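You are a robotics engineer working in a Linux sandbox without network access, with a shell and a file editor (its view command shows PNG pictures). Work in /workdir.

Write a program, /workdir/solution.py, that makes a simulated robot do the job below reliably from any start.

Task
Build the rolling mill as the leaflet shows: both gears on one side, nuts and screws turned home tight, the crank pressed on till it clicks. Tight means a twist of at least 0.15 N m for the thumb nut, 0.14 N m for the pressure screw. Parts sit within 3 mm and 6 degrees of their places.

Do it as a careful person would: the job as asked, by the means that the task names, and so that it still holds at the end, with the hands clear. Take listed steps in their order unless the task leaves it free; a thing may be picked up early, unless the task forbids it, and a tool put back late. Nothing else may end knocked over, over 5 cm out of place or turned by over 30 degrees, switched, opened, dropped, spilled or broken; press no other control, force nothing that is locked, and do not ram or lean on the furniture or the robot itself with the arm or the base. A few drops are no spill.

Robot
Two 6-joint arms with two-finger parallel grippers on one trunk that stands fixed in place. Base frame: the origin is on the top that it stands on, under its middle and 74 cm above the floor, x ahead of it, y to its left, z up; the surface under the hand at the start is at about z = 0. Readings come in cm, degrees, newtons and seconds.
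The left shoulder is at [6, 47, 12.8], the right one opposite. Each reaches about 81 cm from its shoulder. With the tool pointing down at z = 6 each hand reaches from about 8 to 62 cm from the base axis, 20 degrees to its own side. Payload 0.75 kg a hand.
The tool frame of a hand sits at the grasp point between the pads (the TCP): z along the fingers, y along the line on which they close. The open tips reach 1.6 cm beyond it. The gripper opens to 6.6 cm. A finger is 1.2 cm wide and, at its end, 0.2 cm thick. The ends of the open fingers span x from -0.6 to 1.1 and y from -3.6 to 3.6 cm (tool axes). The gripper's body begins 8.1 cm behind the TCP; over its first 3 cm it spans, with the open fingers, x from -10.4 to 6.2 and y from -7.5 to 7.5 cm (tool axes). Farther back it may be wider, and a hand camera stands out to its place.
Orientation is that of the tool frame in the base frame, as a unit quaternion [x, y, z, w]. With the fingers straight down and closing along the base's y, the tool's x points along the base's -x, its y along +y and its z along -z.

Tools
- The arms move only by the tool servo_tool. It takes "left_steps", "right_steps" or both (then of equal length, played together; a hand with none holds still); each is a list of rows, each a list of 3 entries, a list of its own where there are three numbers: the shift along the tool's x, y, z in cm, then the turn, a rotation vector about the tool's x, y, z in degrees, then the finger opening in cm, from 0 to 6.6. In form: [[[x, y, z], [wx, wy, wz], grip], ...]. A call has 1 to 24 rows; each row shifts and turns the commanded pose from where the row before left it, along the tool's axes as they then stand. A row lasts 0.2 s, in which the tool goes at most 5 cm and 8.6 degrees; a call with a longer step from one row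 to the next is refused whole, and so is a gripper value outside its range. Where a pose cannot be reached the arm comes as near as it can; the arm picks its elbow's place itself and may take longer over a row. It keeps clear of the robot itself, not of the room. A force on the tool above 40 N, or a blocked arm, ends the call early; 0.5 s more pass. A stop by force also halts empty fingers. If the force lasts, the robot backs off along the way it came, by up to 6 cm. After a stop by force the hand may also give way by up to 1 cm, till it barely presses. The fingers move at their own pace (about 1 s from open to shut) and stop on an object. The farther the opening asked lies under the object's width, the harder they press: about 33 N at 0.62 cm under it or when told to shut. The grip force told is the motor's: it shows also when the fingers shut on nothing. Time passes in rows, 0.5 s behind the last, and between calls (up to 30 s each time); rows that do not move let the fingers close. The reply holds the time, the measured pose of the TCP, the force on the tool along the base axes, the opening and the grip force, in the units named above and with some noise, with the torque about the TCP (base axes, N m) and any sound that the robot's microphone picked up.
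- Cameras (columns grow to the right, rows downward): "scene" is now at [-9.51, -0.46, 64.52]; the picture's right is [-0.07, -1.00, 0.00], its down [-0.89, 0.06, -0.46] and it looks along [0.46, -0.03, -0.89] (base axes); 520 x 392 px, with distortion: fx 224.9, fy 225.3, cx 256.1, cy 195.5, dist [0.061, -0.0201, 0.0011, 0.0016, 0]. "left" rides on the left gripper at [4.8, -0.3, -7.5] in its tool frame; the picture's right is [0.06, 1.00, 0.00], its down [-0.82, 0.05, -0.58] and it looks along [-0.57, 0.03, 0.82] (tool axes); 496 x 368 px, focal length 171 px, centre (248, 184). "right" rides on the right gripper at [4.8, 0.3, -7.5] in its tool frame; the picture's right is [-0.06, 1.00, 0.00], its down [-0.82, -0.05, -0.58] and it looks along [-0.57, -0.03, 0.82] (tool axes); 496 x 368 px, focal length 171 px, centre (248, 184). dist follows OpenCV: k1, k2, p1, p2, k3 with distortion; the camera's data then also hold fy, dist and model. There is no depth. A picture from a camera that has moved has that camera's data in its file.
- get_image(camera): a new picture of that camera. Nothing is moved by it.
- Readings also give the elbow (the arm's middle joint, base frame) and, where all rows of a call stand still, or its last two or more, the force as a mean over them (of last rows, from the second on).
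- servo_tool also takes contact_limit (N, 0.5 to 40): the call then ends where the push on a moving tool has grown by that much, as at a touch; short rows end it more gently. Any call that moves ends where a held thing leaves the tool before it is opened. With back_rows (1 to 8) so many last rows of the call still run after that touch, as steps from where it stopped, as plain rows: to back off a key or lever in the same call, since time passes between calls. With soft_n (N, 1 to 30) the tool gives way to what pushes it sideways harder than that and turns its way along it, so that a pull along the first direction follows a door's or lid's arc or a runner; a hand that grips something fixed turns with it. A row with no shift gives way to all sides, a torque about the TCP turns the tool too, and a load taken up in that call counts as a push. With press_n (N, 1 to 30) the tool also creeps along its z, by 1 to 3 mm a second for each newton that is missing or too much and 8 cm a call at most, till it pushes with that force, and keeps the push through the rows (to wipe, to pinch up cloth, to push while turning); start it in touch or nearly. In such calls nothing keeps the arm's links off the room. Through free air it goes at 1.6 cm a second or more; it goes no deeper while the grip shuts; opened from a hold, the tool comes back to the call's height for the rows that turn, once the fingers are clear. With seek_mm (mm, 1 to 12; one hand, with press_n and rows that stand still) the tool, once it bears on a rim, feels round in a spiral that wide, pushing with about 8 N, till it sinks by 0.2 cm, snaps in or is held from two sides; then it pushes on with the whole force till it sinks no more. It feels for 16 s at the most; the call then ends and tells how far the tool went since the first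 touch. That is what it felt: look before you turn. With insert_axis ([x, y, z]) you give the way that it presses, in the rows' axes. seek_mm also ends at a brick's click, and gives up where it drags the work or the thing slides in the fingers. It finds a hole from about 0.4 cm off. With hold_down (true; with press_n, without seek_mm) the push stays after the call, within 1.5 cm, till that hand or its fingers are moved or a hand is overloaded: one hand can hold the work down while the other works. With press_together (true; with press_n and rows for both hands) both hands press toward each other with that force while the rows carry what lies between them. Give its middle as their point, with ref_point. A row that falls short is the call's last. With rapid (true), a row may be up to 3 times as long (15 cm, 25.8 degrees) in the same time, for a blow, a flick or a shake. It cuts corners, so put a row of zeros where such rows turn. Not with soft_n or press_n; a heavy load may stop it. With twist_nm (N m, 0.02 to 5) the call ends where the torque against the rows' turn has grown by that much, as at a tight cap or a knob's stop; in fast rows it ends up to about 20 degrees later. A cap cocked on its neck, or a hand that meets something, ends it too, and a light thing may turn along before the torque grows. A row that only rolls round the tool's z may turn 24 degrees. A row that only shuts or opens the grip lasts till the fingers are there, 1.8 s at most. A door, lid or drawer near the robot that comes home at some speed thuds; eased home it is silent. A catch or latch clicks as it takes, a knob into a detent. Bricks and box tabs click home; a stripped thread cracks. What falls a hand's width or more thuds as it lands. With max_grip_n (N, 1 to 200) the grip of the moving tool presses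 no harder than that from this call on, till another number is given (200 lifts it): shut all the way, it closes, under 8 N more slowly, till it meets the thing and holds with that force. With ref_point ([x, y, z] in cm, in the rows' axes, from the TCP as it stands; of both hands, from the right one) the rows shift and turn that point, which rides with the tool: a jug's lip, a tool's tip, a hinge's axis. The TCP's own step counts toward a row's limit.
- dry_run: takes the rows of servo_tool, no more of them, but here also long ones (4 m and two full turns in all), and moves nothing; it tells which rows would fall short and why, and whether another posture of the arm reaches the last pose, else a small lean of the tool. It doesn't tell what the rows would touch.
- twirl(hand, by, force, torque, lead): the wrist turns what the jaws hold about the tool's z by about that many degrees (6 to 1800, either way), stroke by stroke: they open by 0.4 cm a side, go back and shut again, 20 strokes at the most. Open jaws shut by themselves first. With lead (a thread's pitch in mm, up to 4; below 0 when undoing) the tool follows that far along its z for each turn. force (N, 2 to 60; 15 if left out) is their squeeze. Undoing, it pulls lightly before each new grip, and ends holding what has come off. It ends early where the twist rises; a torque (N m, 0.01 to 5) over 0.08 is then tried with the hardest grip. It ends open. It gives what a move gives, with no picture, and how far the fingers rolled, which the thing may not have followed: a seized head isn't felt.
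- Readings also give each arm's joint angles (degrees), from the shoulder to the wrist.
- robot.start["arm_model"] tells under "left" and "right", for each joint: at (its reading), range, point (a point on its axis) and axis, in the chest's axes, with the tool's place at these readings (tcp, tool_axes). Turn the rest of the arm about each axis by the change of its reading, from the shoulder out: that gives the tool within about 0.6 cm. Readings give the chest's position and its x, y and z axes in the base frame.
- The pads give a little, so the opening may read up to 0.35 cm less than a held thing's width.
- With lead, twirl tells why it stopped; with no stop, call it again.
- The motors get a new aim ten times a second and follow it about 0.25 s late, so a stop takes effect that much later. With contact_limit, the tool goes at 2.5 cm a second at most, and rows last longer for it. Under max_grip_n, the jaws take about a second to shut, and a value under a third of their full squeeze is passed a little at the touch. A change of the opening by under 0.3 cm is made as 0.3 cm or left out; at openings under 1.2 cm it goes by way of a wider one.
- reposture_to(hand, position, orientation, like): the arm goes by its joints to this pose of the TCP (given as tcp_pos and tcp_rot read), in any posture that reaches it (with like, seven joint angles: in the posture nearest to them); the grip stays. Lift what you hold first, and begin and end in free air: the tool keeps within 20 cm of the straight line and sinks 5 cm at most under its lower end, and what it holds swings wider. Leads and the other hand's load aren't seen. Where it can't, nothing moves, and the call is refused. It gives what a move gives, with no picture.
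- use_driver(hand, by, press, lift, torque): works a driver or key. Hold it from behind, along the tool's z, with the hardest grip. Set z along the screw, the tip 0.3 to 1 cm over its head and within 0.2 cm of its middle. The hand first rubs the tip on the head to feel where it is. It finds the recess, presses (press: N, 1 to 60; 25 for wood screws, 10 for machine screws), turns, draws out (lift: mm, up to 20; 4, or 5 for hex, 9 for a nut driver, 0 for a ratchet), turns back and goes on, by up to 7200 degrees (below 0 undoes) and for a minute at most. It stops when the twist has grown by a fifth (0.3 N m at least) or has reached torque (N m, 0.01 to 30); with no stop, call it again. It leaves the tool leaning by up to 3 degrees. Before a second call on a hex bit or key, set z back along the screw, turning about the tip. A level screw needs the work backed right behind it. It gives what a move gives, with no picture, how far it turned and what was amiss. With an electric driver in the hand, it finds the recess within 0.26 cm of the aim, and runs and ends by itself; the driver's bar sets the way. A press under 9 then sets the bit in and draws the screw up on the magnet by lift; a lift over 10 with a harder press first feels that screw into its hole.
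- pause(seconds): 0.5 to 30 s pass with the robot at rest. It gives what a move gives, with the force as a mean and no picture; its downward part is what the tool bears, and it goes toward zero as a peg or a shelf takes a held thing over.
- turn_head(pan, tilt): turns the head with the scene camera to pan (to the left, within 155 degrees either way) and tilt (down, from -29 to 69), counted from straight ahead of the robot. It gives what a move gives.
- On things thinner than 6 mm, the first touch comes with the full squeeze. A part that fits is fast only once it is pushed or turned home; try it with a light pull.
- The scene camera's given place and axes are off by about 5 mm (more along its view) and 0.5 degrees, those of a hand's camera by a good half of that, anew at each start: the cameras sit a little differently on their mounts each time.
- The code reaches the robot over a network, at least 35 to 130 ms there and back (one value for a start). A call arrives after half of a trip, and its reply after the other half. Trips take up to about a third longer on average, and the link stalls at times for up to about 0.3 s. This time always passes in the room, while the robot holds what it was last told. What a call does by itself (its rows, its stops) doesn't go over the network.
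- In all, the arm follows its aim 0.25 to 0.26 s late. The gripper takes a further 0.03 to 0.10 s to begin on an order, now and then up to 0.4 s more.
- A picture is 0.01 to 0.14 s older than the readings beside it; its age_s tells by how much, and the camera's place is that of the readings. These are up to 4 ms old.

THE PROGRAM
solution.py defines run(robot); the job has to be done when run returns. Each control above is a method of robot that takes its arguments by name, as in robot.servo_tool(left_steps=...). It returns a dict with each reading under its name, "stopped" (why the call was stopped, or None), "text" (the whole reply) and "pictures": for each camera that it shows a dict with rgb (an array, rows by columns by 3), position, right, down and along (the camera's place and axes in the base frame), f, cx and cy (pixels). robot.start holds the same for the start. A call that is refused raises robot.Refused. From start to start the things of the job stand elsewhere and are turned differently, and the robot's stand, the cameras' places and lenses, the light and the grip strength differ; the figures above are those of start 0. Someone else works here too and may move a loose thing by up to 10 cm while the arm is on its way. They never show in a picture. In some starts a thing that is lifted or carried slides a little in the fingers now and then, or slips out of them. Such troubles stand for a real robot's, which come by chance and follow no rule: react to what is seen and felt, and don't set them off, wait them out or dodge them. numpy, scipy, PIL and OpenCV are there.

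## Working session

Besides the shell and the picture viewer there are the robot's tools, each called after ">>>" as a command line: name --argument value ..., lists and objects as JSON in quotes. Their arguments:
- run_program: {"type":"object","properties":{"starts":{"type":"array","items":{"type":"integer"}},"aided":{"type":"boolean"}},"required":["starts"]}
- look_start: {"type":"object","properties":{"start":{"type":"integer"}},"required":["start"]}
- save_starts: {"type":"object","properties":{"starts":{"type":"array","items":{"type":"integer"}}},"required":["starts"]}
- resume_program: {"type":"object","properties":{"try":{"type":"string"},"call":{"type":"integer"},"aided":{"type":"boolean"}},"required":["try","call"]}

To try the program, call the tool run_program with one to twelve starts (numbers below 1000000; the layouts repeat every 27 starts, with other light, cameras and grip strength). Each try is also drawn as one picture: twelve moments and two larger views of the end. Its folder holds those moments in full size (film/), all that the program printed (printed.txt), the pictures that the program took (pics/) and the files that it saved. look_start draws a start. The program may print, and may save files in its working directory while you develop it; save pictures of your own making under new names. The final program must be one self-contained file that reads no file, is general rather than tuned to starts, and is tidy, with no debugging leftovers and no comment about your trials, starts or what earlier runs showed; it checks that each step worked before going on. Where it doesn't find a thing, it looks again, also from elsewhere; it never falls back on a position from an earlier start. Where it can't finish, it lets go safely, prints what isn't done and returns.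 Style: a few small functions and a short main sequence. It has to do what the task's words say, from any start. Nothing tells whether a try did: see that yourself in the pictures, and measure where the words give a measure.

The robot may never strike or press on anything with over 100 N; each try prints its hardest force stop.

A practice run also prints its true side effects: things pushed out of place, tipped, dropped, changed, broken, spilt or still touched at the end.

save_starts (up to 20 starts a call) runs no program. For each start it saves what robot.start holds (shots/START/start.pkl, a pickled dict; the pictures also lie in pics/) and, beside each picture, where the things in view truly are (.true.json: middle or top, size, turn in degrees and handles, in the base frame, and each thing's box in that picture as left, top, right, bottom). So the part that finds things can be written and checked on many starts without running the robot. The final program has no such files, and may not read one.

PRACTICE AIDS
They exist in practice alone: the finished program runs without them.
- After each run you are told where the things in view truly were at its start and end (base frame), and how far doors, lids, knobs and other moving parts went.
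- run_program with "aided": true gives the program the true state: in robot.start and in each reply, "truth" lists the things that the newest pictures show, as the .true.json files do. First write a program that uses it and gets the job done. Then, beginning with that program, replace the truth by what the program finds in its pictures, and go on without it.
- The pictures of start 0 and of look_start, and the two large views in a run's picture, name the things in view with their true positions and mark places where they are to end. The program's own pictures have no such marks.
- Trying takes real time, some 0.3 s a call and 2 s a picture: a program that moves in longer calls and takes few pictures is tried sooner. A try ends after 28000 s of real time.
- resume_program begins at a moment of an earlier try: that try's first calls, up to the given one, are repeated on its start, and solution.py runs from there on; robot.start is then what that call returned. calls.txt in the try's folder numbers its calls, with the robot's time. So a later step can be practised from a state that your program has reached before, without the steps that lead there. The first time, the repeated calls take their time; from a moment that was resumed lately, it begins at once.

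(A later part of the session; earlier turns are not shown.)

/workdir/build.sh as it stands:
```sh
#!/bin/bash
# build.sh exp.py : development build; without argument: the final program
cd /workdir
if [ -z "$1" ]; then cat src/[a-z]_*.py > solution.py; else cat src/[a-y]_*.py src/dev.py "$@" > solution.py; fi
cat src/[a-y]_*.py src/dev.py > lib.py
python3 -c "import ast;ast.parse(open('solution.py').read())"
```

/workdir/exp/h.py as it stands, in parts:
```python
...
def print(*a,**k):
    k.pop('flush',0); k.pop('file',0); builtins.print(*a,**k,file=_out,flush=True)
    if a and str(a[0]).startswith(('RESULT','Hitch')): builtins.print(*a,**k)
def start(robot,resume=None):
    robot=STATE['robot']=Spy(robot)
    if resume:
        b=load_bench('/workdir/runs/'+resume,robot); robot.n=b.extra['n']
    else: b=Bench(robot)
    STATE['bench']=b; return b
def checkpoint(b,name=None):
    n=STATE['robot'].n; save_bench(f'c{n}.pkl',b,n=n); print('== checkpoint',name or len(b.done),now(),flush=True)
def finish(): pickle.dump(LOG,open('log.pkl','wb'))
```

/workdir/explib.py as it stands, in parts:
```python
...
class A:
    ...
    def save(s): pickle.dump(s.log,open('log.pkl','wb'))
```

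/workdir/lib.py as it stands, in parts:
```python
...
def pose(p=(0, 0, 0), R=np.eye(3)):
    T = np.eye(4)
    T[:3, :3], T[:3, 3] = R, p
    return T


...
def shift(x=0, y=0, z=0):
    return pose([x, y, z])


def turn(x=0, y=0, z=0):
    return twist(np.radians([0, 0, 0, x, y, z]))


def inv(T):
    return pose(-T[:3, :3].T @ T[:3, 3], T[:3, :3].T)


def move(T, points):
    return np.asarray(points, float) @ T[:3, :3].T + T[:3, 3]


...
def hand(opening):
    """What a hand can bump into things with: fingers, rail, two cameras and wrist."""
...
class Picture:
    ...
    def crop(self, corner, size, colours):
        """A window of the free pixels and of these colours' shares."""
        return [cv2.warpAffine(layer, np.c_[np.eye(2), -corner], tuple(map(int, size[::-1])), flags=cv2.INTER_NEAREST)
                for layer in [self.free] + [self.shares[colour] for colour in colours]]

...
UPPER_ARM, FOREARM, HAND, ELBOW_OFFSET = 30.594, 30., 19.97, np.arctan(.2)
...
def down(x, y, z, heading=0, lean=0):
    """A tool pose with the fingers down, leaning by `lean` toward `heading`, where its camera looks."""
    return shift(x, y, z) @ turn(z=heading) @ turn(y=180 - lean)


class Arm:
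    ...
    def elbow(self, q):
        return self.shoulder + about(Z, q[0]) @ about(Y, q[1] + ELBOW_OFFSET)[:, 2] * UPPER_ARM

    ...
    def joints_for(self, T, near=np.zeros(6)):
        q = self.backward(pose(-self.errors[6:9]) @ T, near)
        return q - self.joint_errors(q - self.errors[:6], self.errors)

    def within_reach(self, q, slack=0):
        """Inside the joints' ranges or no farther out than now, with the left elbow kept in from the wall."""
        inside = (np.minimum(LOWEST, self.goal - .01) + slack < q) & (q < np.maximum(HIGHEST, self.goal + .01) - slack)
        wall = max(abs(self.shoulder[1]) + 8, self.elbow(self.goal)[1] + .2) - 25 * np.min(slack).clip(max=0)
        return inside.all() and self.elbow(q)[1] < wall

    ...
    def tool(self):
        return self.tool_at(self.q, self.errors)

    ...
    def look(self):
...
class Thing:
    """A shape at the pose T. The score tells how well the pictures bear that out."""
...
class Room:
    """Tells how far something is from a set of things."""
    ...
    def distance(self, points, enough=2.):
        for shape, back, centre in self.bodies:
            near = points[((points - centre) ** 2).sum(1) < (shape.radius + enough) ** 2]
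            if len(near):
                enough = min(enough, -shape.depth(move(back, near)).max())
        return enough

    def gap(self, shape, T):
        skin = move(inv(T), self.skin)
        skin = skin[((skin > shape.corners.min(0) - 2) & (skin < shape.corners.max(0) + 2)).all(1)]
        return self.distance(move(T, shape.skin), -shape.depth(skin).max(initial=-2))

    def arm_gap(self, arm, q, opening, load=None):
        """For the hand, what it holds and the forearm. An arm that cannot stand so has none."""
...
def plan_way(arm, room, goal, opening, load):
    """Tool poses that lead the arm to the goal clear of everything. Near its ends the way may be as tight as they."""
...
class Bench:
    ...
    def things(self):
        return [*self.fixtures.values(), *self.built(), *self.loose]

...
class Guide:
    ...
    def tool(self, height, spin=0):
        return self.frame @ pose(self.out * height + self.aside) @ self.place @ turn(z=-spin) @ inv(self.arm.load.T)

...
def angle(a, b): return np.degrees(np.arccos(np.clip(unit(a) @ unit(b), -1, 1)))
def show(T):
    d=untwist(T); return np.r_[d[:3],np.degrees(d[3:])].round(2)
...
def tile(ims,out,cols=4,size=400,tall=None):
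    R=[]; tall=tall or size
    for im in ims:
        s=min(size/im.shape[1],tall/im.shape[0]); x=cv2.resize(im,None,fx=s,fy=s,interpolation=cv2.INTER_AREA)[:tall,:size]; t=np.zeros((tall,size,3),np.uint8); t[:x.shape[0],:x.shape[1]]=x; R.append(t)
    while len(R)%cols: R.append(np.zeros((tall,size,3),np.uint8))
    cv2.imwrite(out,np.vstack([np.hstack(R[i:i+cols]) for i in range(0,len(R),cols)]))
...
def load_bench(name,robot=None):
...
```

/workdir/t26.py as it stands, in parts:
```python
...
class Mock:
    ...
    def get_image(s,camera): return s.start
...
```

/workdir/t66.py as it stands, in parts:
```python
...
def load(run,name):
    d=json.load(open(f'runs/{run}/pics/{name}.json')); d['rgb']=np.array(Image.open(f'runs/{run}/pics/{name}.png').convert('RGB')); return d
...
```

View /workdir/runs/058_start148/film.png

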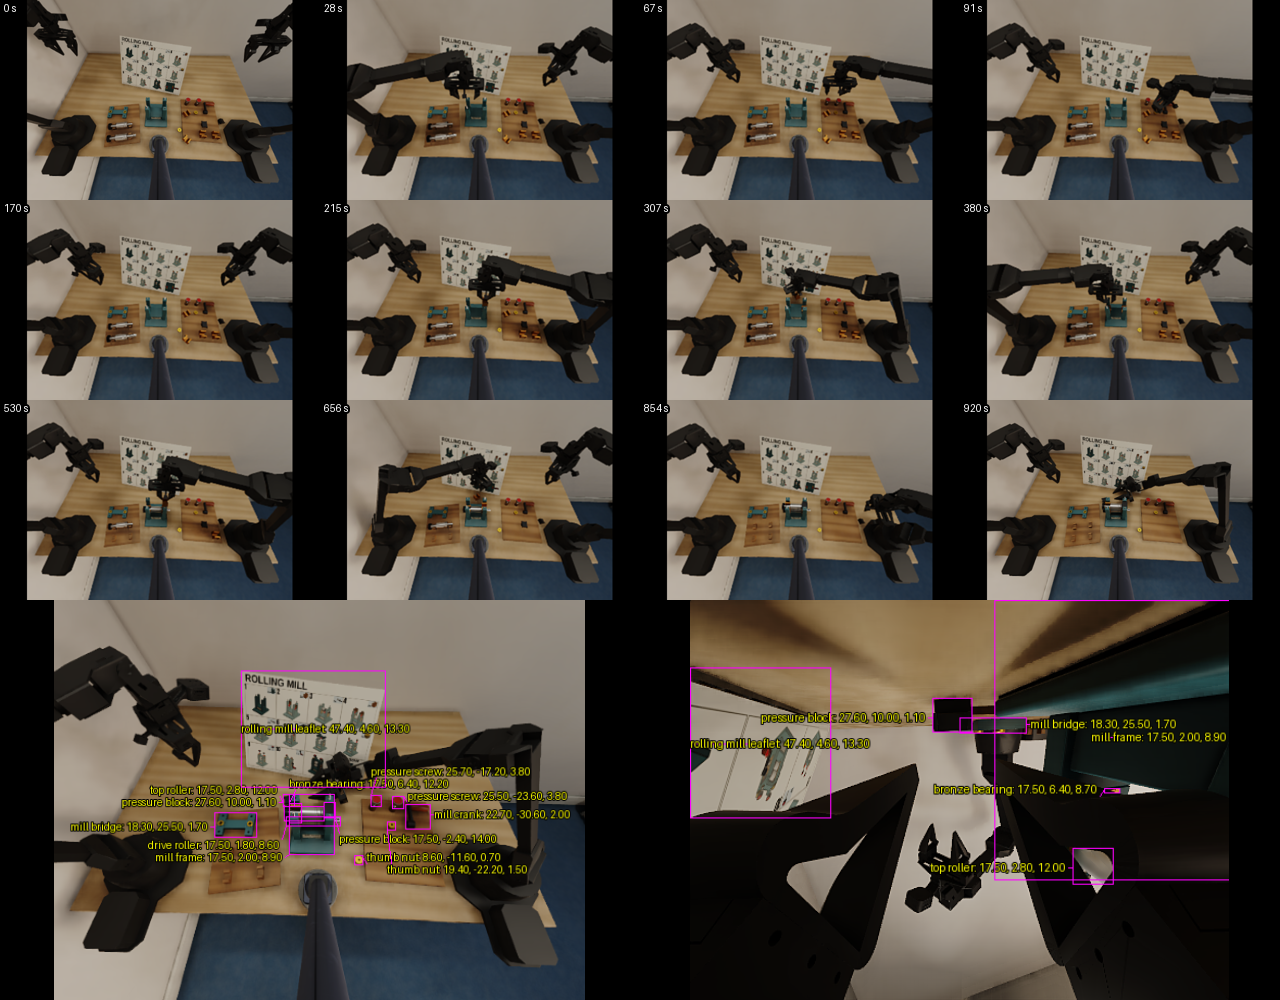

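```bash
cd /workdir; tail -30 runs/058_start148/calls.txt; ls runs/058_start148/pics | grep png | sort -n | tail -12; cat src/dev.py; cat exp/h.py; cat exp/full.py
```

```text
505 861.4 s servo_tool
506 861.5 s get_image
507 862.9 s servo_tool
508 868.3 s servo_tool
509 870.0 s servo_tool
510 871.2 s servo_tool
511 871.2 s get_image
512 879.2 s servo_tool
513 884.5 s servo_tool
514 889.9 s servo_tool
515 891.7 s servo_tool
516 892.8 s servo_tool
517 892.9 s get_image
518 893.9 s servo_tool
519 894.8 s servo_tool
520 895.6 s servo_tool
521 896.5 s servo_tool
522 897.3 s servo_tool
523 898.5 s servo_tool
524 898.5 s get_image
525 902.3 s servo_tool
526 907.6 s servo_tool
527 910.8 s servo_tool
528 913.1 s servo_tool
529 913.2 s get_image
530 915.7 s servo_tool
531 917.1 s servo_tool
532 918.1 s servo_tool
533 919.2 s servo_tool
534 920.4 s servo_tool
511_right.png
518_right.png
524_right.png
543_right.png
545_right.png
547_right.png
550_right.png
554_right.png
559_right.png
565_right.png
572_right.png
578_right.png

# ================================================================ development helpers
import pickle, time, os
np.set_printoptions(suppress=True, linewidth=200, precision=2)
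def angle(a, b): return np.degrees(np.arccos(np.clip(unit(a) @ unit(b), -1, 1)))
def show(T):
    d=untwist(T); return np.r_[d[:3],np.degrees(d[3:])].round(2)
def draw(pic,items=(),scale=3,crop=None,gamma=0.7,others=()):
    im=(255*(pic.rgb[:,:,::-1]/255.)**gamma).astype(np.uint8); im=cv2.resize(im,None,fx=scale,fy=scale,interpolation=cv2.INTER_CUBIC); U=[]
    for i,(shape,T) in enumerate(items):
        shape=SHAPES[shape] if isinstance(shape,str) else shape
        _,uv,n,rim=pic.outline(shape,T,others); U.append(uv)
        for u in uv: cv2.circle(im,tuple(np.round(((u+.5)*scale-.5)*16).astype(int)),10,[(0,0,255),(0,255,0),(255,0,255),(255,255,0)][i%4],-1,cv2.LINE_AA,4)
    if crop is True:
        U=U[0]; lo,hi=(U.min(0),U.max(0)) if len(U) else (np.zeros(2),np.ones(2)*50)
        crop=np.r_[lo-20,hi+20].clip(0)
    if crop is not None:
        c=(np.array(crop)*scale).astype(int); im=im[c[1]:c[3],c[0]:c[2]]
    return cv2.rotate(im,cv2.ROTATE_180) if not pic.dist.any() else im
def tile(ims,out,cols=4,size=400,tall=None):
    R=[]; tall=tall or size
    for im in ims:
        s=min(size/im.shape[1],tall/im.shape[0]); x=cv2.resize(im,None,fx=s,fy=s,interpolation=cv2.INTER_AREA)[:tall,:size]; t=np.zeros((tall,size,3),np.uint8); t[:x.shape[0],:x.shape[1]]=x; R.append(t)
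    while len(R)%cols: R.append(np.zeros((tall,size,3),np.uint8))
    cv2.imwrite(out,np.vstack([np.hstack(R[i:i+cols]) for i in range(0,len(R),cols)]))
def save_arms(name,*arms,**extra):
    pickle.dump(([{k:v for k,v in a.__dict__.items() if k not in('robot','reply')} for a in arms],extra),open(name,'wb'))
def load_arms(name,robot):
    states,extra=pickle.load(open(name,'rb')); arms=[]
    for s in states:
        a=Arm.__new__(Arm); a.__dict__.update(s); a.robot=robot; arms.append(a)
    return arms,extra
class Counter:
    def __init__(s,robot): s.r=robot; s.n=0; s.start=robot.start; s.Refused=robot.Refused; s.truth=robot.start.get('truth')
    def __getattr__(s,name):
        f=getattr(s.r,name)
        def g(**k):
            s.n+=1; r=f(**k)
            if r.get('truth'): s.truth=r['truth']
            return r
        return g
def said(r):
    return ' | '.join(l for l in r['text'].split('\n') if not l.startswith(('left_','right_','chest','head pan','t:')) and 'joints allow' not in l)[:600]
F0=shift(17.5,2,0)
def save_bench(name,b,**extra):
    th=lambda t:t and (t.kind,t.T,t.score)
    arms=[{k:(th(v) if k=='load' else v) for k,v in a.__dict__.items() if k not in('robot','reply')} for a in b.arms]
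    rest={k:v for k,v in b.__dict__.items() if k not in('robot','arms','fixtures','loose','done')}
    pickle.dump(dict(arms=arms,fixtures=[th(t) for t in b.fixtures.values()],loose=[th(t) for t in b.loose],done=len(b.done),rest=rest,extra=extra),open(name,'wb'))
def load_bench(name,robot=None):
    s=pickle.load(open(name,'rb')); b=Bench.__new__(Bench); b.robot=robot; b.arms=[]
    for d in s['arms']:
        a=Arm.__new__(Arm); a.clicked=False; a.__dict__.update(d); a.robot=robot; a.load=a.load and Thing(*a.load); b.arms.append(a)
        if robot: a.note(robot.start)
    b.fixtures={t[0]:Thing(*t) for t in s['fixtures']}; b.loose=[Thing(*t) for t in s['loose']]; b.done=STEPS[:s['done']]; b.__dict__.update(s['rest']); b.extra=s['extra']
    b.__dict__.setdefault('last_seen',{})
    for a in b.arms: a.last_seen=b.last_seen
    return b
# ---- harness: logging wrappers
LOG=[]; STATE={}
def now(): return f"[{STATE['robot'].n} t{STATE['robot'].t:.0f} cpu{time.process_time():.0f}]"
class Spy(Counter):
    t=0
    def __getattr__(s,name):
        f=getattr(s.r,name)
        def g(**k):
            s.n+=1; r=f(**k); s.t=r.get('t',s.t)
            if r.get('truth'): s.truth=r['truth']
            x=said(r) if name!='get_image' else ''
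            if r.get('stopped') or any(w in x for w in('sound','heard','short','click','thud','crack','snap')): print('   !',now(),name,r.get('stopped'),x[:330])
            return r
        return g
def wrap(owner,name,before=None,after=None):
    f=owner[name] if isinstance(owner,dict) else getattr(owner,name)
    def g(*a,**k):
        if before: before(*a,**k)
        try: r=f(*a,**k)
        except Trouble as e: print('   TROUBLE in',name,now(),e); raise
        if after: after(r,*a,**k)
        return r
    if isinstance(owner,dict): owner[name]=g
    else: setattr(owner,name,g)
G_=globals()
NAMES={'bearing':'bronze bearing','block':'pressure block','bridge':'mill bridge','nut':'thumb nut','screw':'pressure screw','crank':'mill crank','frame':'mill frame'}
def true_near(c,kind):
    L=STATE['robot'].truth or []; L=L['things'] if isinstance(L,dict) else L
    return min((t for t in L if t['name']==NAMES.get(kind,kind)),key=lambda t:norm(t['centre']-c),default=None)
def lean_(T): return angle(T[:3,2],-Z)
def note(items,tag): LOG[-1].setdefault('items',[]).extend([(k,np.array(T)) for k,T in items]); LOG[-1]['tag']=tag
def logpic(p,a):
    LOG.append(dict(n=STATE['robot'].n,side=a.side,jpg=cv2.imencode('.jpg',p.rgb,[1,97,cv2.IMWRITE_JPEG_SAMPLING_FACTOR,cv2.IMWRITE_JPEG_SAMPLING_FACTOR_444])[1],T=p.T,tool=p.tool,q=p.q,f=p.f,c=p.c,opening=a.opening,wood=a.wood,mount=a.mount,tag='',truth=STATE['robot'].truth,step=len(STATE['bench'].done) if 'bench' in STATE else -1))
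wrap(Arm,'look',after=logpic)
wrap(Arm,'aim_at',after=lambda r,a,T,*x:print('   aimed',now(),a.offset(T)))
wrap(Bench,'overview',after=lambda r,b:print('overview',now(),*[f'{k} {show(t.T)[[0,1,5]]} {t.score:.2f}' for k,t in b.fixtures.items() if k in FIXTURES]))
wrap(Bench,'calibrate',after=lambda r,b,a:print('calibrated',now(),a.side,len(a.sightings),np.degrees(a.errors[:6]).round(1),a.errors[6:9]))
wrap(Bench,'survey',after=lambda r,b,p:print('survey',now(),*[f'{t.kind[:3]}{t.centre.round(1)}{t.score:.2f}' for t in b.loose]))
def _ex(r,b,a,t): print('  examined',now(),a.side,t.kind,t.centre,'up',t.T[2,:3],round(t.score,2),len(r)); note([(t.kind,t.T)],'examine')
wrap(Bench,'examine',after=_ex)
def _pk(b,c,t,p): print('  pick',now(),c.arm.side,t.kind,'lean %.0f>%.0f cost %.1f'%(lean_(c.start.T@c.grip.G),lean_(c.end.T@c.grip.G),c.cost),'to',c.end.T[:3,3])
wrap(G_,'pick',before=_pk,after=lambda r,b,c,t,p:print('   picked',now(),c.arm.opening,'vs plan',show(c.grip.G@c.arm.load.T)))
def _ml0(a,p): STATE['G']=a.load.T.copy()
def _ml1(r,a,p):
    d=show(inv(STATE['G'])@a.load.T); note([(a.load.kind,p.tool@a.load.T)],'load')
    T=p.tool@a.load.T; t=true_near(move(T,a.load.shape.centre),a.load.kind)
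    print('   load',now(),'moved',d,'est',move(T,a.load.shape.centre),'tilt %.1f'%angle(T[:3,2],Z),*(['TRUE',t['centre'],t['tilt'],t['yaw']] if t else []))
wrap(G_,'measure_load',_ml0,_ml1)
def _sg(r,b,a,st,p):
    r=r[1]; STATE['F']=r; STATE['step']=st; note([('bridged frame' if st.kind in ('nut','screw','crank') else 'frame',r)],'sight')
    if a.load or r is b.frame.T: print('   sight',now(),'top',show(inv(F0@shift(z=15))@r@shift(z=15)),*(['FRAME MOVED',show(b.frame.T)] if r is b.frame.T else []))
wrap(G_,'sight',after=_sg)
wrap(G_,'let_go',before=lambda a,*x,**k:print('   let go',now(),a.load and show(inv(STATE.get('F',F0))@a.tool@a.load.T),a.reply[a.side+'_force']))
def _ho(r,b,st,S):
    T=STATE['best']; t=true_near(move(T,SHAPES[st.kind].centre),st.kind); note([(st.kind,T)],'seat')
    print('   seat',now(),st.kind,len(S),'h%.2f c%.2f'%r,t and (t['centre'],t['yaw'],t['tilt']))
wrap(G_,'best_pose',after=lambda r,*a,**k:STATE.update(best=r[0]))
wrap(G_,'seat',after=_ho)
wrap(G_,'snug',after=lambda r,b,a,st:print('   snug',now(),round(r,3),a.reply[a.side+'_grip_force']))
wrap(G_,'clear_out',before=lambda b,p:print('  clear out',now(),p.kind,p.centre))
wrap(G_,'close_in',after=lambda r,a,T:print('   closed',now(),r,'lean %.0f'%lean_(T),'off',a.offset(T)))
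wrap(G_,'plan_way',after=lambda r,a,room,goal,o,load:load and print('   way',now(),a.tool[:3,3].round(0),*[T[:3,3].round(0) for T in r]))
wrap(G_,'set_aside',before=lambda b,a:print('  set aside',now(),a.side))
VERDICT=[]
def judge(r,b,st):
    fr=true_near(F0[:3,3],'frame'); F=shift(*fr['centre'][:2])@turn(z=(fr['yaw']+180)%180-90) if fr else F0
    c=move(F@st.place,SHAPES[st.kind].centre); t=true_near(c,st.kind); d=norm(t['centre']-c) if t else 99
    ok=d<(1.6 if st.kind=='crank' else 1. if st.kind in KNOBS else .5); print('   JUDGE %.2f'%d,r,'' if ok==r else 'WRONG')
    if ok!=r: VERDICT.append('(WRONG)')
wrap(G_,'inspect',after=judge)
_go=Arm.go
def go_(a,*p,**k):
    r=_go(a,*p,**k)
    if STATE.get('press') and k.get('learn')==0: 
        t=None
        if a.load and STATE.get('watch'): a.look(); t=true_near(a.tool[:3,3],'crank')
        print('     press',now(),a.side,show(inv(STATE['bench'].frame.T)@a.tool@a.load.T) if a.load else move(inv(STATE['bench'].frame.T)@a.tool,TIP),a.reply[a.side+'_force'],a.opening,*([t['centre'],t['yaw'],t['tilt']] if t else []))
    elif STATE.get('inserting') and k.get('learn')==0 and a.load:
        F=inv(STATE['F']@pose(STATE['step'].place[:3,3])); print('     push',now(),(F@p[-1]@a.load.T)[:3,3],(F@a.tool@a.load.T)[:3,3],a.reply[a.side+'_force'])
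    return r
Arm.go=go_
wrap(G_,'insert',before=lambda *a:STATE.update(inserting=1),after=lambda *a:STATE.update(inserting=0))
wrap(G_,'fetch',before=lambda *a:STATE.update(inserting=0))
wrap(G_,'set_fingertips',after=lambda r,b,a,*x:STATE.update(press=1))
def _as(r,b,again,k):
    st=STEPS[k]; STATE['press']=0
    f=true_near(F0[:3,3],'frame'); F=shift(*f['centre'][:2])@turn(z=(f['yaw']+180)%180-90) if f else F0
    c=move(F@st.place,SHAPES[st.kind].centre); t=true_near(c,st.kind); d=norm(t['centre']-c) if t else 99
    if k==13 and t: d=np.hypot(np.hypot(*(t['centre']-move(F,(0,0,8.65)))[::2])-3,t['centre'][1]-c[1]+.1)
    VERDICT.append(f"{st.kind[:2]}{'' if d<.35 else '!%.1f'%d}"); print('   TRUE',t and t['centre'],'off %.2f'%d,'frame',f and (f['centre'],f['yaw'],f['tilt'])); checkpoint(b)
    if d>.6 and STATE.get('strict',True): raise SystemExit
wrap(G_,'assemble',after=_as)
def _fc(r,b,again,k): b.robot.pause(seconds=3); b.arms[1].look(); _as(r,b,again,13)
wrap(G_,'fit_crank',after=_fc)
wrap(G_,'prepare',after=lambda r,b,a:checkpoint(b))
def _ch(b):
    if STATE['robot'].n>3: checkpoint(b,'trouble'); VERDICT.append('(h)'); STATE['inserting']=STATE['press']=0
    if VERDICT[-4:]==['(h)']*4: raise SystemExit
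wrap(G_,'clear_hands',before=_ch)
def full(robot,resume=None,first=None,upto=14):
    import traceback,resource
    b=start(robot,resume); b.__dict__.setdefault('last_seen',{})
    try:
        if not resume: persist(b,prepare)
        for k in range(len(b.done) if first is None else first,upto): persist(b,assemble if k<13 else fit_crank,k)
        for a in b.arms: b.park(a)
    except SystemExit: pass
    except Trouble as e: print('RESULT gave up',e)
    except Exception: traceback.print_exc(file=sys.stdout); checkpoint(b,'crash')
    finish(); print('RESULT',now(),*VERDICT,resource.getrusage(0).ru_maxrss//1024,'MB')
import sys,builtins
_out=open('log.txt','w')
def print(*a,**k):
    k.pop('flush',0); k.pop('file',0); builtins.print(*a,**k,file=_out,flush=True)
    if a and str(a[0]).startswith(('RESULT','Hitch')): builtins.print(*a,**k)
def start(robot,resume=None):
    robot=STATE['robot']=Spy(robot)
    if resume:
        b=load_bench('/workdir/runs/'+resume,robot); robot.n=b.extra['n']
    else: b=Bench(robot)
    STATE['bench']=b; return b
def checkpoint(b,name=None):
    n=STATE['robot'].n; save_bench(f'c{n}.pkl',b,n=n); print('== checkpoint',name or len(b.done),now(),flush=True)
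def finish(): pickle.dump(LOG,open('log.pkl','wb'))
def run(robot): full(robot)
```

```bash
cd /workdir; cp solution.py old/solution_83663b.py; echo 'def run(robot): full(robot,upto=8)' > exp/to8.py; ./build.sh exp/h.py exp/to8.py
```

```text
(no output)
```

>>> run_program --starts '[148]' --aided true

```text
start 148: the program ran to its end; ended at 1177 s after 663 calls; force stops 0; side effects: none; picture: runs/059_start148/film.png
truly, at the start (base frame, cm): bronze bearing middle [3.4, -14.8, 2.5], turned 139.0 degrees; bronze bearing middle [6.5, -23.8, 2.5], turned -92.0 degrees; bronze bearing middle [6.2, -30.6, 2.5], turned -92.0 degrees; bronze bearing middle [18.3, -16.4, 2.5], turned -152.0 degrees; pressure block middle [12.0, -25.7, 1.9], turned 87.0 degrees; pressure block middle [14.6, -36.2, 1.3], turned -165.0 degrees; drive roller middle [3.5, 19.8, 2.9], turned -58.0 degrees; top roller middle [9.8, 21.7, 2.9], turned -60.0 degrees; mill bridge middle [18.3, 25.5, 1.7], turned 90.0 degrees; thumb nut middle [8.6, -11.6, 0.7], turned -6.0 degrees; pressure screw middle [25.7, -17.2, 3.8], turned 88.0 degrees; thumb nut middle [19.4, -22.2, 1.5], turned 88.0 degrees; pressure screw middle [25.5, -23.6, 3.8], turned 88.0 degrees; mill crank middle [22.7, -30.6, 2.0], turned -2.0 degrees; fittings board middle [16.0, -24.1, 1.5], turned -92.0 degrees
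truly, at the end (base frame, cm): bronze bearing middle [17.5, -2.4, 8.7], turned 90.0 degrees; bronze bearing middle [17.5, -2.4, 12.2], turned 90.0 degrees; pressure block middle [17.5, -2.4, 14.0], turned 90.0 degrees; pressure block middle [17.5, 6.4, 14.0], turned -90.0 degrees; drive roller middle [17.5, 1.9, 8.6], turned -12.0 degrees; top roller middle [17.5, 2.8, 12.0], turned -84.0 degrees; mill bridge middle [18.3, 25.5, 1.7], turned 90.0 degrees; thumb nut middle [8.6, -11.6, 0.7], turned -6.0 degrees; pressure screw middle [25.7, -17.2, 3.8], turned 88.0 degrees; thumb nut middle [19.4, -22.2, 1.5], turned 88.0 degrees; pressure screw middle [25.5, -23.6, 3.8], turned 88.0 degrees; mill crank middle [22.7, -30.6, 2.0], turned -2.0 degrees; fittings board middle [16.0, -24.1, 1.5], turned -92.0 degrees; roller board middle [11.9, 21.3, 1.6], turned -82.0 degrees; rolling mill leaflet middle [46.4, 5.3, 13.3], turned -102.0 degrees; mill frame middle [17.5, 2.0, 8.9], turned -90.0 degrees
Hitch: the fingers miss the block
RESULT [663 t1177 cpu202] be be dr be be to bl (h) bl 339 MB
```

```bash
cd /workdir; grep -h "overview\|pick \|TROUBLE\|Hitch\|calibrated\|  !" runs/059_start148/log.txt | cut -c1-260; python3 - <<'E'
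import json,glob
for f in glob.glob('shots/13/pics/*.true.json'):
    d=json.load(open(f)); d=d['things'] if isinstance(d,dict) else d
    for t in d:
        if 'leaflet' in t['name']: print(f,t)
E
```

```text
overview [3 t4 cpu12] frame [17.53  2.   -0.16] 0.77 fittings board [ 15.81 -23.97  -1.89] 0.63 roller board [11.89 21.17  8.04] 0.57 leaflet [ 46.8    5.19 -12.37] 0.41
calibrated [16 t33 cpu14] left 6 [-0.4  0.1  0.   0.4 -2.3  1. ] [-0.49  0.1   0.11]
calibrated [31 t59 cpu17] right 6 [-0.5 -0.   0.1  1.2  1.8 -2.1] [0.66 0.01 0.11]
  pick [85 t181 cpu74] right bearing lean 0>0 cost 0.3 to [17.52 -2.4   7.5 ]
  pick [127 t253 cpu88] right bearing lean 10>10 cost 0.6 to [30.  2.  0.]
  pick [171 t333 cpu94] left bearing lean 0>0 cost 0.3 to [17.54  6.4   7.5 ]
  pick [212 t396 cpu103] left drive roller lean 0>0 cost 0.9 to [17.53  2.    8.9 ]
  pick [259 t472 cpu111] right bearing lean 0>0 cost 0.4 to [17.52 -2.4  10.5 ]
  pick [300 t538 cpu123] right bearing lean 0>0 cost 0.8 to [30.  2.  0.]
  pick [333 t596 cpu128] left bearing lean 0>0 cost 0.3 to [17.54  6.4  10.5 ]
  pick [381 t671 cpu136] left top roller lean 0>0 cost 0.3 to [17.53  2.   12.3 ]
  pick [426 t742 cpu145] right block lean 0>0 cost 0.7 to [17.52 -2.4  13.  ]
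  pick [471 t818 cpu157] right block lean 19>60 cost 14.7 to [28. 10.  0.]
   ! [479 t841 cpu158] servo_tool None right hand out of reach, approached as far as the arm can: row 1 (row 1: the arm would meet the robot's body; short by 0.4 cm and 0.0 degrees)
   ! [480 t842 cpu158] servo_tool None right hand out of reach, approached as far as the arm can: row 1 (row 1: the arm would meet the robot's body; short by 1.0 cm and 1.0 degrees)
   TROUBLE in pick [484 t846 cpu158] the fingers miss the block
   TROUBLE in fetch [484 t846 cpu158] the fingers miss the block
   TROUBLE in assemble [484 t846 cpu158] the fingers miss the block
Hitch: the fingers miss the block
overview [487 t853 cpu160] frame [17.53  2.   -0.16] 0.77 fittings board [ 15.81 -23.97  -1.89] 0.63 roller board [11.89 21.17  8.04] 0.57 leaflet [ 46.8    5.19 -12.37] 0.41
  pick [539 t949 cpu183] right block lean 39>10 cost 11.4 to [30.1 -3.1  1.9]
  pick [577 t1026 cpu190] left block lean 40>50 cost 4.5 to [30. 10.  0.]
  pick [622 t1110 cpu196] left block lean 0>0 cost 0.6 to [17.54  6.4  13.  ]
```

```bash
cd /workdir; python3 - <<'E'
from PIL import Image
import glob
fs=['runs/058_start148/film/'+f for f in sorted(__import__('os').listdir('runs/058_start148/film'))]
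a=[Image.open(f).convert('RGB') for f in (fs[0],fs[-2],fs[-1])]
print(a[0].size)
w,h=a[0].size
b=[x.crop((int(w*.3),int(h*.1),int(w*.8),int(h*.65))).resize((int(w*.5*2.5),int(h*.55*2.5)),Image.LANCZOS) for x in a]
M=Image.new('RGB',(b[0].width*3,b[0].height))
for i,x in enumerate(b): M.paste(x,(i*x.width,0))
M.save('v/a.png')
E
ls runs/058_start148/pics | grep scene
```

```text
(640, 400)
000_scene.json
000_scene.png
003_scene.json
003_scene.png
```

View /workdir/v/a.png

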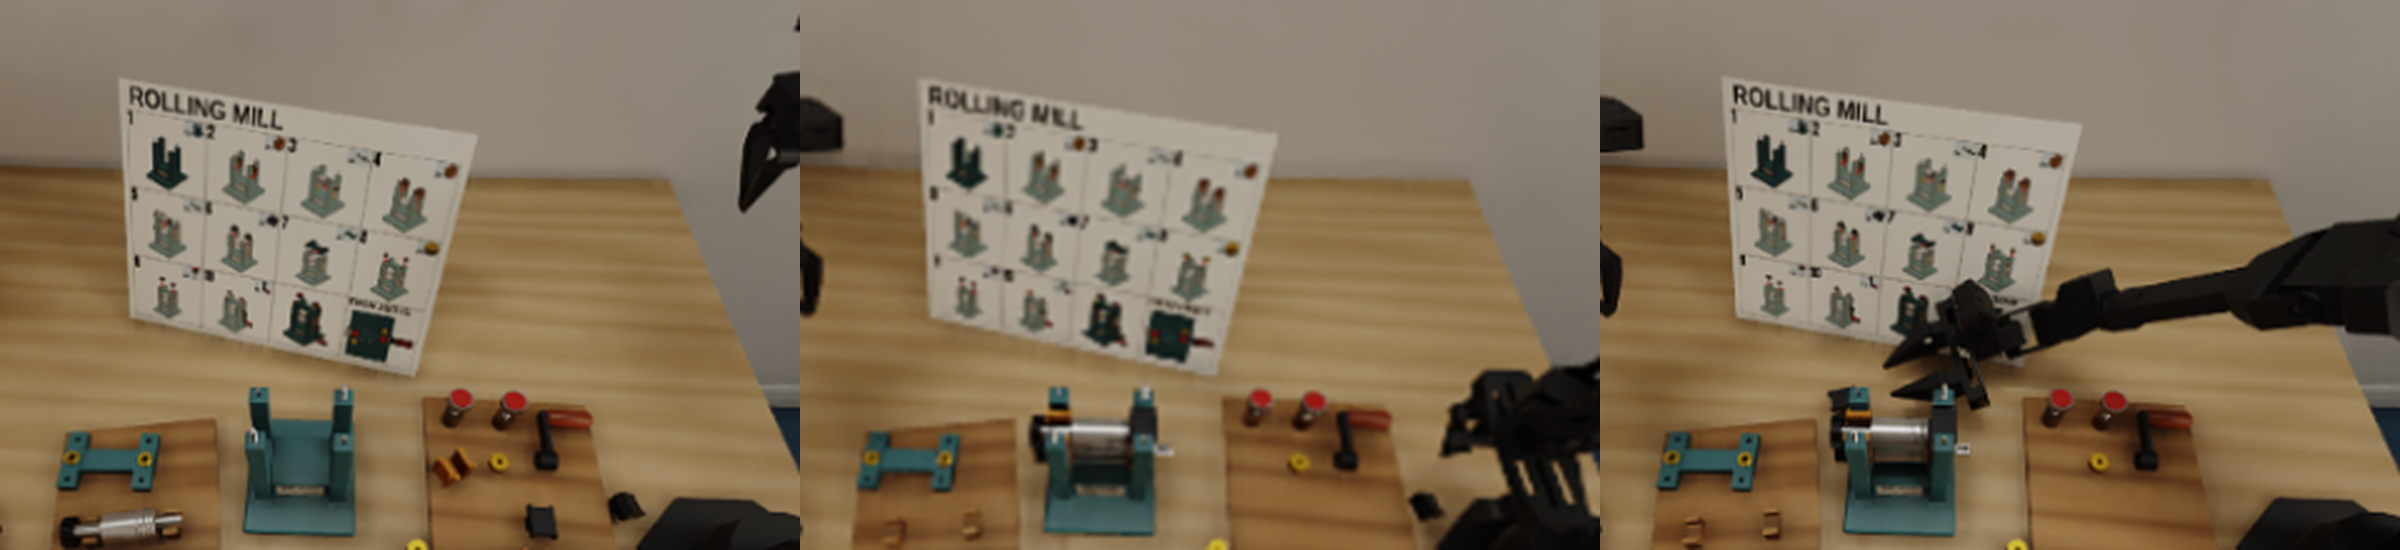

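```bash
cd /workdir; grep checkpoint runs/059_start148/log.txt; cat > exp/peek.py <<'E'
def run(robot):
    b=start(robot,'059_start148/CP'); 
    for a in b.arms: a.aim=a.goal=a.q; print(a.side,np.degrees(a.q),show(a.tool),a.reply[a.side+'_force'],a.opening)
    b.arms[1].look(); robot.get_image(camera='scene'); checkpoint(b,'peek'); finish()
E
cp=$(grep "checkpoint 7" runs/059_start148/log.txt | sed 's/.*\[\([0-9]*\) .*/c\1.pkl/'); sed -i "s/CP/$cp/" exp/peek.py; ./build.sh exp/h.py exp/peek.py; echo $cp
```

```text
== checkpoint 0 [77 t133 cpu70]
== checkpoint 1 [121 t235 cpu80]
== checkpoint 2 [206 t383 cpu100]
== checkpoint 3 [252 t455 cpu108]
== checkpoint 4 [290 t519 cpu116]
== checkpoint 5 [374 t657 cpu134]
== checkpoint 6 [419 t724 cpu142]
== checkpoint 7 [460 t796 cpu150]
== checkpoint trouble [484 t846 cpu158]
== checkpoint 8 [662 t1172 cpu202]
c460.pkl
```

>>> resume_program --try "058_start148" --call 534 --aided true

```text
start 148: the program ran to its end; ended at 921 s after 2 calls; force stops 0; side effects: mill leaflet is still touched; picture: runs/060_start148/film.png
truly, at the start (base frame, cm): bronze bearing middle [3.4, -14.8, 2.5], turned 139.0 degrees; bronze bearing middle [6.5, -23.8, 2.5], turned -92.0 degrees; bronze bearing middle [6.2, -30.6, 2.5], turned -92.0 degrees; bronze bearing middle [18.3, -16.4, 2.5], turned -152.0 degrees; pressure block middle [12.0, -25.7, 1.9], turned 87.0 degrees; pressure block middle [14.6, -36.2, 1.3], turned -165.0 degrees; drive roller middle [3.5, 19.8, 2.9], turned -58.0 degrees; top roller middle [9.8, 21.7, 2.9], turned -60.0 degrees; mill bridge middle [18.3, 25.5, 1.7], turned 90.0 degrees; thumb nut middle [8.6, -11.6, 0.7], turned -6.0 degrees; pressure screw middle [25.7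, -17.2, 3.8], turned 88.0 degrees; thumb nut middle [19.4, -22.2, 1.5], turned 88.0 degrees; pressure screw middle [25.5, -23.6, 3.8], turned 88.0 degrees; mill crank middle [22.7, -30.6, 2.0], turned -2.0 degrees; fittings board middle [16.0, -24.1, 1.5], turned -92.0 degrees
truly, at the end (base frame, cm): bronze bearing middle [17.5, 6.4, 12.2], turned 90.0 degrees; bronze bearing middle [17.5, 6.4, 8.7], turned 90.0 degrees; pressure block middle [17.5, -2.4, 14.0], turned 90.0 degrees; pressure block middle [27.6, 10.0, 1.1], turned 17.0 degrees; drive roller middle [17.5, 1.8, 8.6], turned -109.0 degrees; top roller middle [17.5, 2.8, 12.0], turned -118.0 degrees; mill bridge middle [18.3, 25.5, 1.7], turned 90.0 degrees; thumb nut middle [8.6, -11.6, 0.7], turned -6.0 degrees; pressure screw middle [25.7, -17.2, 3.8], turned 88.0 degrees; thumb nut middle [19.4, -22.2, 1.5], turned 88.0 degrees; pressure screw middle [25.5, -23.6, 3.8], turned 88.0 degrees; mill crank middle [22.7, -30.6, 2.0], turned -2.0 degrees; mill frame middle [17.5, 2.0, 8.9], turned -90.0 degrees; rolling mill leaflet middle [47.4, 4.6, 13.3], turned -100.0 degrees; roller board middle [11.9, 21.3, 1.6], turned -82.0 degrees; fittings board middle [16.0, -24.1, 1.5], turned -92.0 degrees
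```

```bash
cd /workdir; cat runs/060_start148/log.txt; ls runs/060_start148 runs/060_start148/pics; cat > t77.py <<'E'
from lib import *
import glob
b=load_bench(glob.glob('runs/060_start148/c*.pkl')[0]); a=b.arms[1]
b.loose=[t for t in b.loose if t.kind!='block']+[Thing('block',shift(27.6,10,0)@turn(z=17))]
q=a.q; print(np.degrees(q), a.within_reach(q), a.tool[:3,3], a.tool[:3,:3])
for t in b.things():
    r=Room([t]); g=r.arm_gap(a,q,a.opening)
    if g<2: print(t.kind,round(g,2),'hand',round(r.gap(hand(round(a.opening,1)),a.tool),2),'forearm',round(r.distance(np.linspace(move(a.tool,-HAND*Z),a.elbow(q),8),6)-4,2))
room=b.room(a)
for d in [(0,0,1),(0,0,2),(0,0,4),(0,0,6),(0,0,10),(0,0,15),(0,-2,2),(0,-4,4),(0,-8,8),(-1,0,2),(-1,-2,2),(0,-4,0)]:
    T=pose(d)@a.tool; print(d,np.degrees(a.joints_for(T,q)).round(0),[(t.kind,round(Room([t]).arm_gap(a,a.joints_for(T,q),a.opening),2)) for t in b.things() if Room([t]).arm_gap(a,a.joints_for(T,q),a.opening)<1.3])
try: print(plan_way(a,room,down(27,-32,24,40),a.opening,None))
except Trouble as e: print(e)
E
python3 t77.py
```

```text
left [-34.31 -19.49 107.34  -1.23  93.6    3.92] [ 26.67  32.1   24.26  60.92 168.95  -1.56] [0.3, 0.2, -0.7] 6.59
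right [  48.81   37.04  103.64  105.59   56.36 -139.99] [ 29.35   2.83   4.96 -92.96  69.63  70.98] [1.9, 5.7, -3.9] 4.13
== checkpoint peek [461 t0 cpu1]
runs/060_start148:
c461.pkl
calls.txt
film
film.png
log.pkl
log.txt
pics
printed.txt
solution.py

runs/060_start148/pics:
585_right.json
585_right.png
586_scene.json
586_scene.png
[  48.81   37.04  103.64  105.59   56.36 -139.99] True [29.35  2.83  4.96] [[ 0.08 -0.96 -0.26]
 [-0.24 -0.27  0.93]
 [-0.97 -0.01 -0.25]]
table 0.69 hand 0.69 forearm 2
leaflet -2.22 hand -2.22 forearm -1.11
(0, 0, 1) [  49.   36.  104.  105.   56. -139.] [('leaflet', np.float64(-1.75))]
(0, 0, 2) [  49.   34.  104.  104.   56. -137.] [('leaflet', np.float64(-1.27))]
(0, 0, 4) [  49.   31.  104.  102.   55. -134.] [('leaflet', np.float64(-0.32))]
(0, 0, 6) [  49.   29.  104.  100.   54. -131.] [('leaflet', np.float64(0.63))]
(0, 0, 10) [  49.   24.  102.   96.   53. -123.] []
(0, 0, 15) [  49.   19.   99.   91.   53. -113.] []
(0, -2, 2) [  47.   32.  108.  104.   57. -139.] [('leaflet', np.float64(-1.65))]
(0, -4, 4) [  45.   28.  111.  101.   58. -137.] [('leaflet', np.float64(-1.07))]
(0, -8, 8) [  40.   19.  117.   96.   61. -133.] [('leaflet', np.float64(0.14))]
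(-1, 0, 2) [  50.   33.  106.  105.   55. -138.] [('leaflet', np.float64(-0.41))]
(-1, -2, 2) [  48.   32.  109.  105.   57. -140.] [('leaflet', np.float64(-0.79))]
(0, -4, 0) [  45.   34.  111.  104.   60. -144.] [('table', np.float64(0.69)), ('leaflet', np.float64(-2.98)), ('screw', np.float64(0.71))]
the right arm has no clear way
```

```bash
cd /workdir; cat > t78.py <<'E'
from lib import *
import glob,json
from PIL import Image
b=load_bench(glob.glob('runs/060_start148/c*.pkl')[0]); a=b.arms[1]
ims=[]
for n in (559,565,572,578):
    d=json.load(open(f'runs/058_start148/pics/{n}_right.json'))
    R=Rotation.from_matrix(np.c_[d['right'],d['down'],d['along']]).as_matrix(); T=pose(d['position'],R)@inv(a.told_mount)
    print(n,T[:3,3],'lean %.0f'%angle(T[:3,2],-Z))
    im=cv2.imread(f'runs/058_start148/pics/{n}_right.png'); ims.append((255*(im[60:300,130:370]/255.)**.6).astype(np.uint8))
tile(ims,'v/a.png',4,450)
E
python3 t78.py; grep -n -A12 "pick \[471" runs/059_start148/log.txt | cut -c1-220; grep -h "meet the robot" runs/0[45]*/log.txt | wc -l;  grep "meet the robot" runs/0[45]*/log.txt | cut -c1-60,110-240 | tail -40
```

```text
559 [ 14.36 -35.82   9.57] lean 2
565 [ 14.16 -34.76   7.45] lean 18
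572 [ 14.66 -36.21   6.63] lean 17
578 [27.7   7.62  6.42] lean 59
160:  pick [471 t818 cpu157] right block lean 19>60 cost 14.7 to [28. 10.  0.]
161-   ! [479 t841 cpu158] servo_tool None right hand out of reach, approached as far as the arm can: row 1 (row 1: the arm would meet the robot's body; short by 0.4 cm and 0.0 degrees)
162-   ! [480 t842 cpu158] servo_tool None right hand out of reach, approached as far as the arm can: row 1 (row 1: the arm would meet the robot's body; short by 1.0 cm and 1.0 degrees)
163-   closed [481 t843 cpu158] 0.0 lean 19 off [-0.09  0.77  2.41]
164-   let go [481 t843 cpu158] [ -2.77 -37.51   0.3   26.85  34.84 -71.67] [0.5, 1.1, 1.6]
165-   TROUBLE in pick [484 t846 cpu158] the fingers miss the block
166-   TROUBLE in fetch [484 t846 cpu158] the fingers miss the block
167-   TROUBLE in assemble [484 t846 cpu158] the fingers miss the block
168-Hitch: the fingers miss the block
169-== checkpoint trouble [484 t846 cpu158]
170-overview [487 t853 cpu160] frame [17.53  2.   -0.16] 0.77 fittings board [ 15.81 -23.97  -1.89] 0.63 roller board [11.89 21.17  8.04] 0.57 leaflet [ 46.8    5.19 -12.37] 0.41
171-   seat [493 t864 cpu163] block 3 h1.56 c-0.00 ([17.5, -2.4, 14.0], 90.0, 0)
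172-   JUDGE 8.80 False 
16
runs/048_start18/log.txt:   ! [309 t583 cpu128] servo_tool N the arm can: row 2 (row 2: the arm would meet the robot's body; short by 0.5 cm and 0.0 degrees)
runs/048_start18/log.txt:   ! [311 t585 cpu128] servo_tool N the arm can: row 1 (row 1: the arm would meet the robot's body; short by 0.6 cm and 0.0 degrees)
runs/048_start26/log.txt:   ! [1043 t1835 cpu317] servo_toolas the arm can: row 3 (row 3: the arm would meet the robot's body; short by 0.5 cm and 0.0 degrees)
runs/048_start30/log.txt:   ! [294 t534 cpu119] servo_tool N the arm can: row 2 (row 2: the arm would meet the robot's body; short by 0.5 cm and 0.0 degrees)
runs/051_start58/log.txt:   ! [497 t878 cpu128] servo_tool N the arm can: row 3 (row 3: the arm would meet the robot's body; short by 0.5 cm and 0.0 degrees)
runs/051_start65/log.txt:   ! [281 t504 cpu98] servo_tool Nothe arm can: row 3 (row 3: the arm would meet the robot's body; short by 0.5 cm and 0.0 degrees)
runs/051_start67/log.txt:   ! [478 t813 cpu127] servo_tool N the arm can: row 1 (row 1: the arm would meet the robot's body; short by 0.3 cm and 0.0 degrees)
runs/051_start67/log.txt:   ! [480 t815 cpu127] servo_tool N the arm can: row 1 (row 1: the arm would meet the robot's body; short by 0.8 cm and 1.0 degrees)
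runs/051_start71/log.txt:   ! [474 t831 cpu123] servo_tool N the arm can: row 3 (row 3: the arm would meet the robot's body; short by 0.5 cm and 0.0 degrees)
runs/054_start118/log.txt:   ! [205 t423 cpu123] servo_tool s the arm can: row 3 (row 3: the arm would meet the robot's body; short by 0.3 cm and 0.0 degrees)
runs/054_start119/log.txt:   ! [255 t472 cpu116] servo_tool s the arm can: row 3 (row 3: the arm would meet the robot's body; short by 0.5 cm and 0.0 degrees)
runs/054_start121/log.txt:   ! [521 t904 cpu169] servo_tool s the arm can: row 2 (row 2: the arm would meet the robot's body; short by 0.8 cm and 0.0 degrees)
runs/054_start121/log.txt:   ! [522 t905 cpu169] servo_tool s the arm can: row 1 (row 1: the arm would meet the robot's body; short by 0.9 cm and 1.0 degrees)
runs/054_start121/log.txt:   ! [524 t907 cpu169] servo_tool s the arm can: row 1 (row 1: the arm would meet the robot's body; short by 0.6 cm and 1.0 degrees)
runs/059_start148/log.txt:   ! [479 t841 cpu158] servo_tool s the arm can: row 1 (row 1: the arm would meet the robot's body; short by 0.4 cm and 0.0 degrees)
runs/059_start148/log.txt:   ! [480 t842 cpu158] servo_tool s the arm can: row 1 (row 1: the arm would meet the robot's body; short by 1.0 cm and 1.0 degrees)
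```

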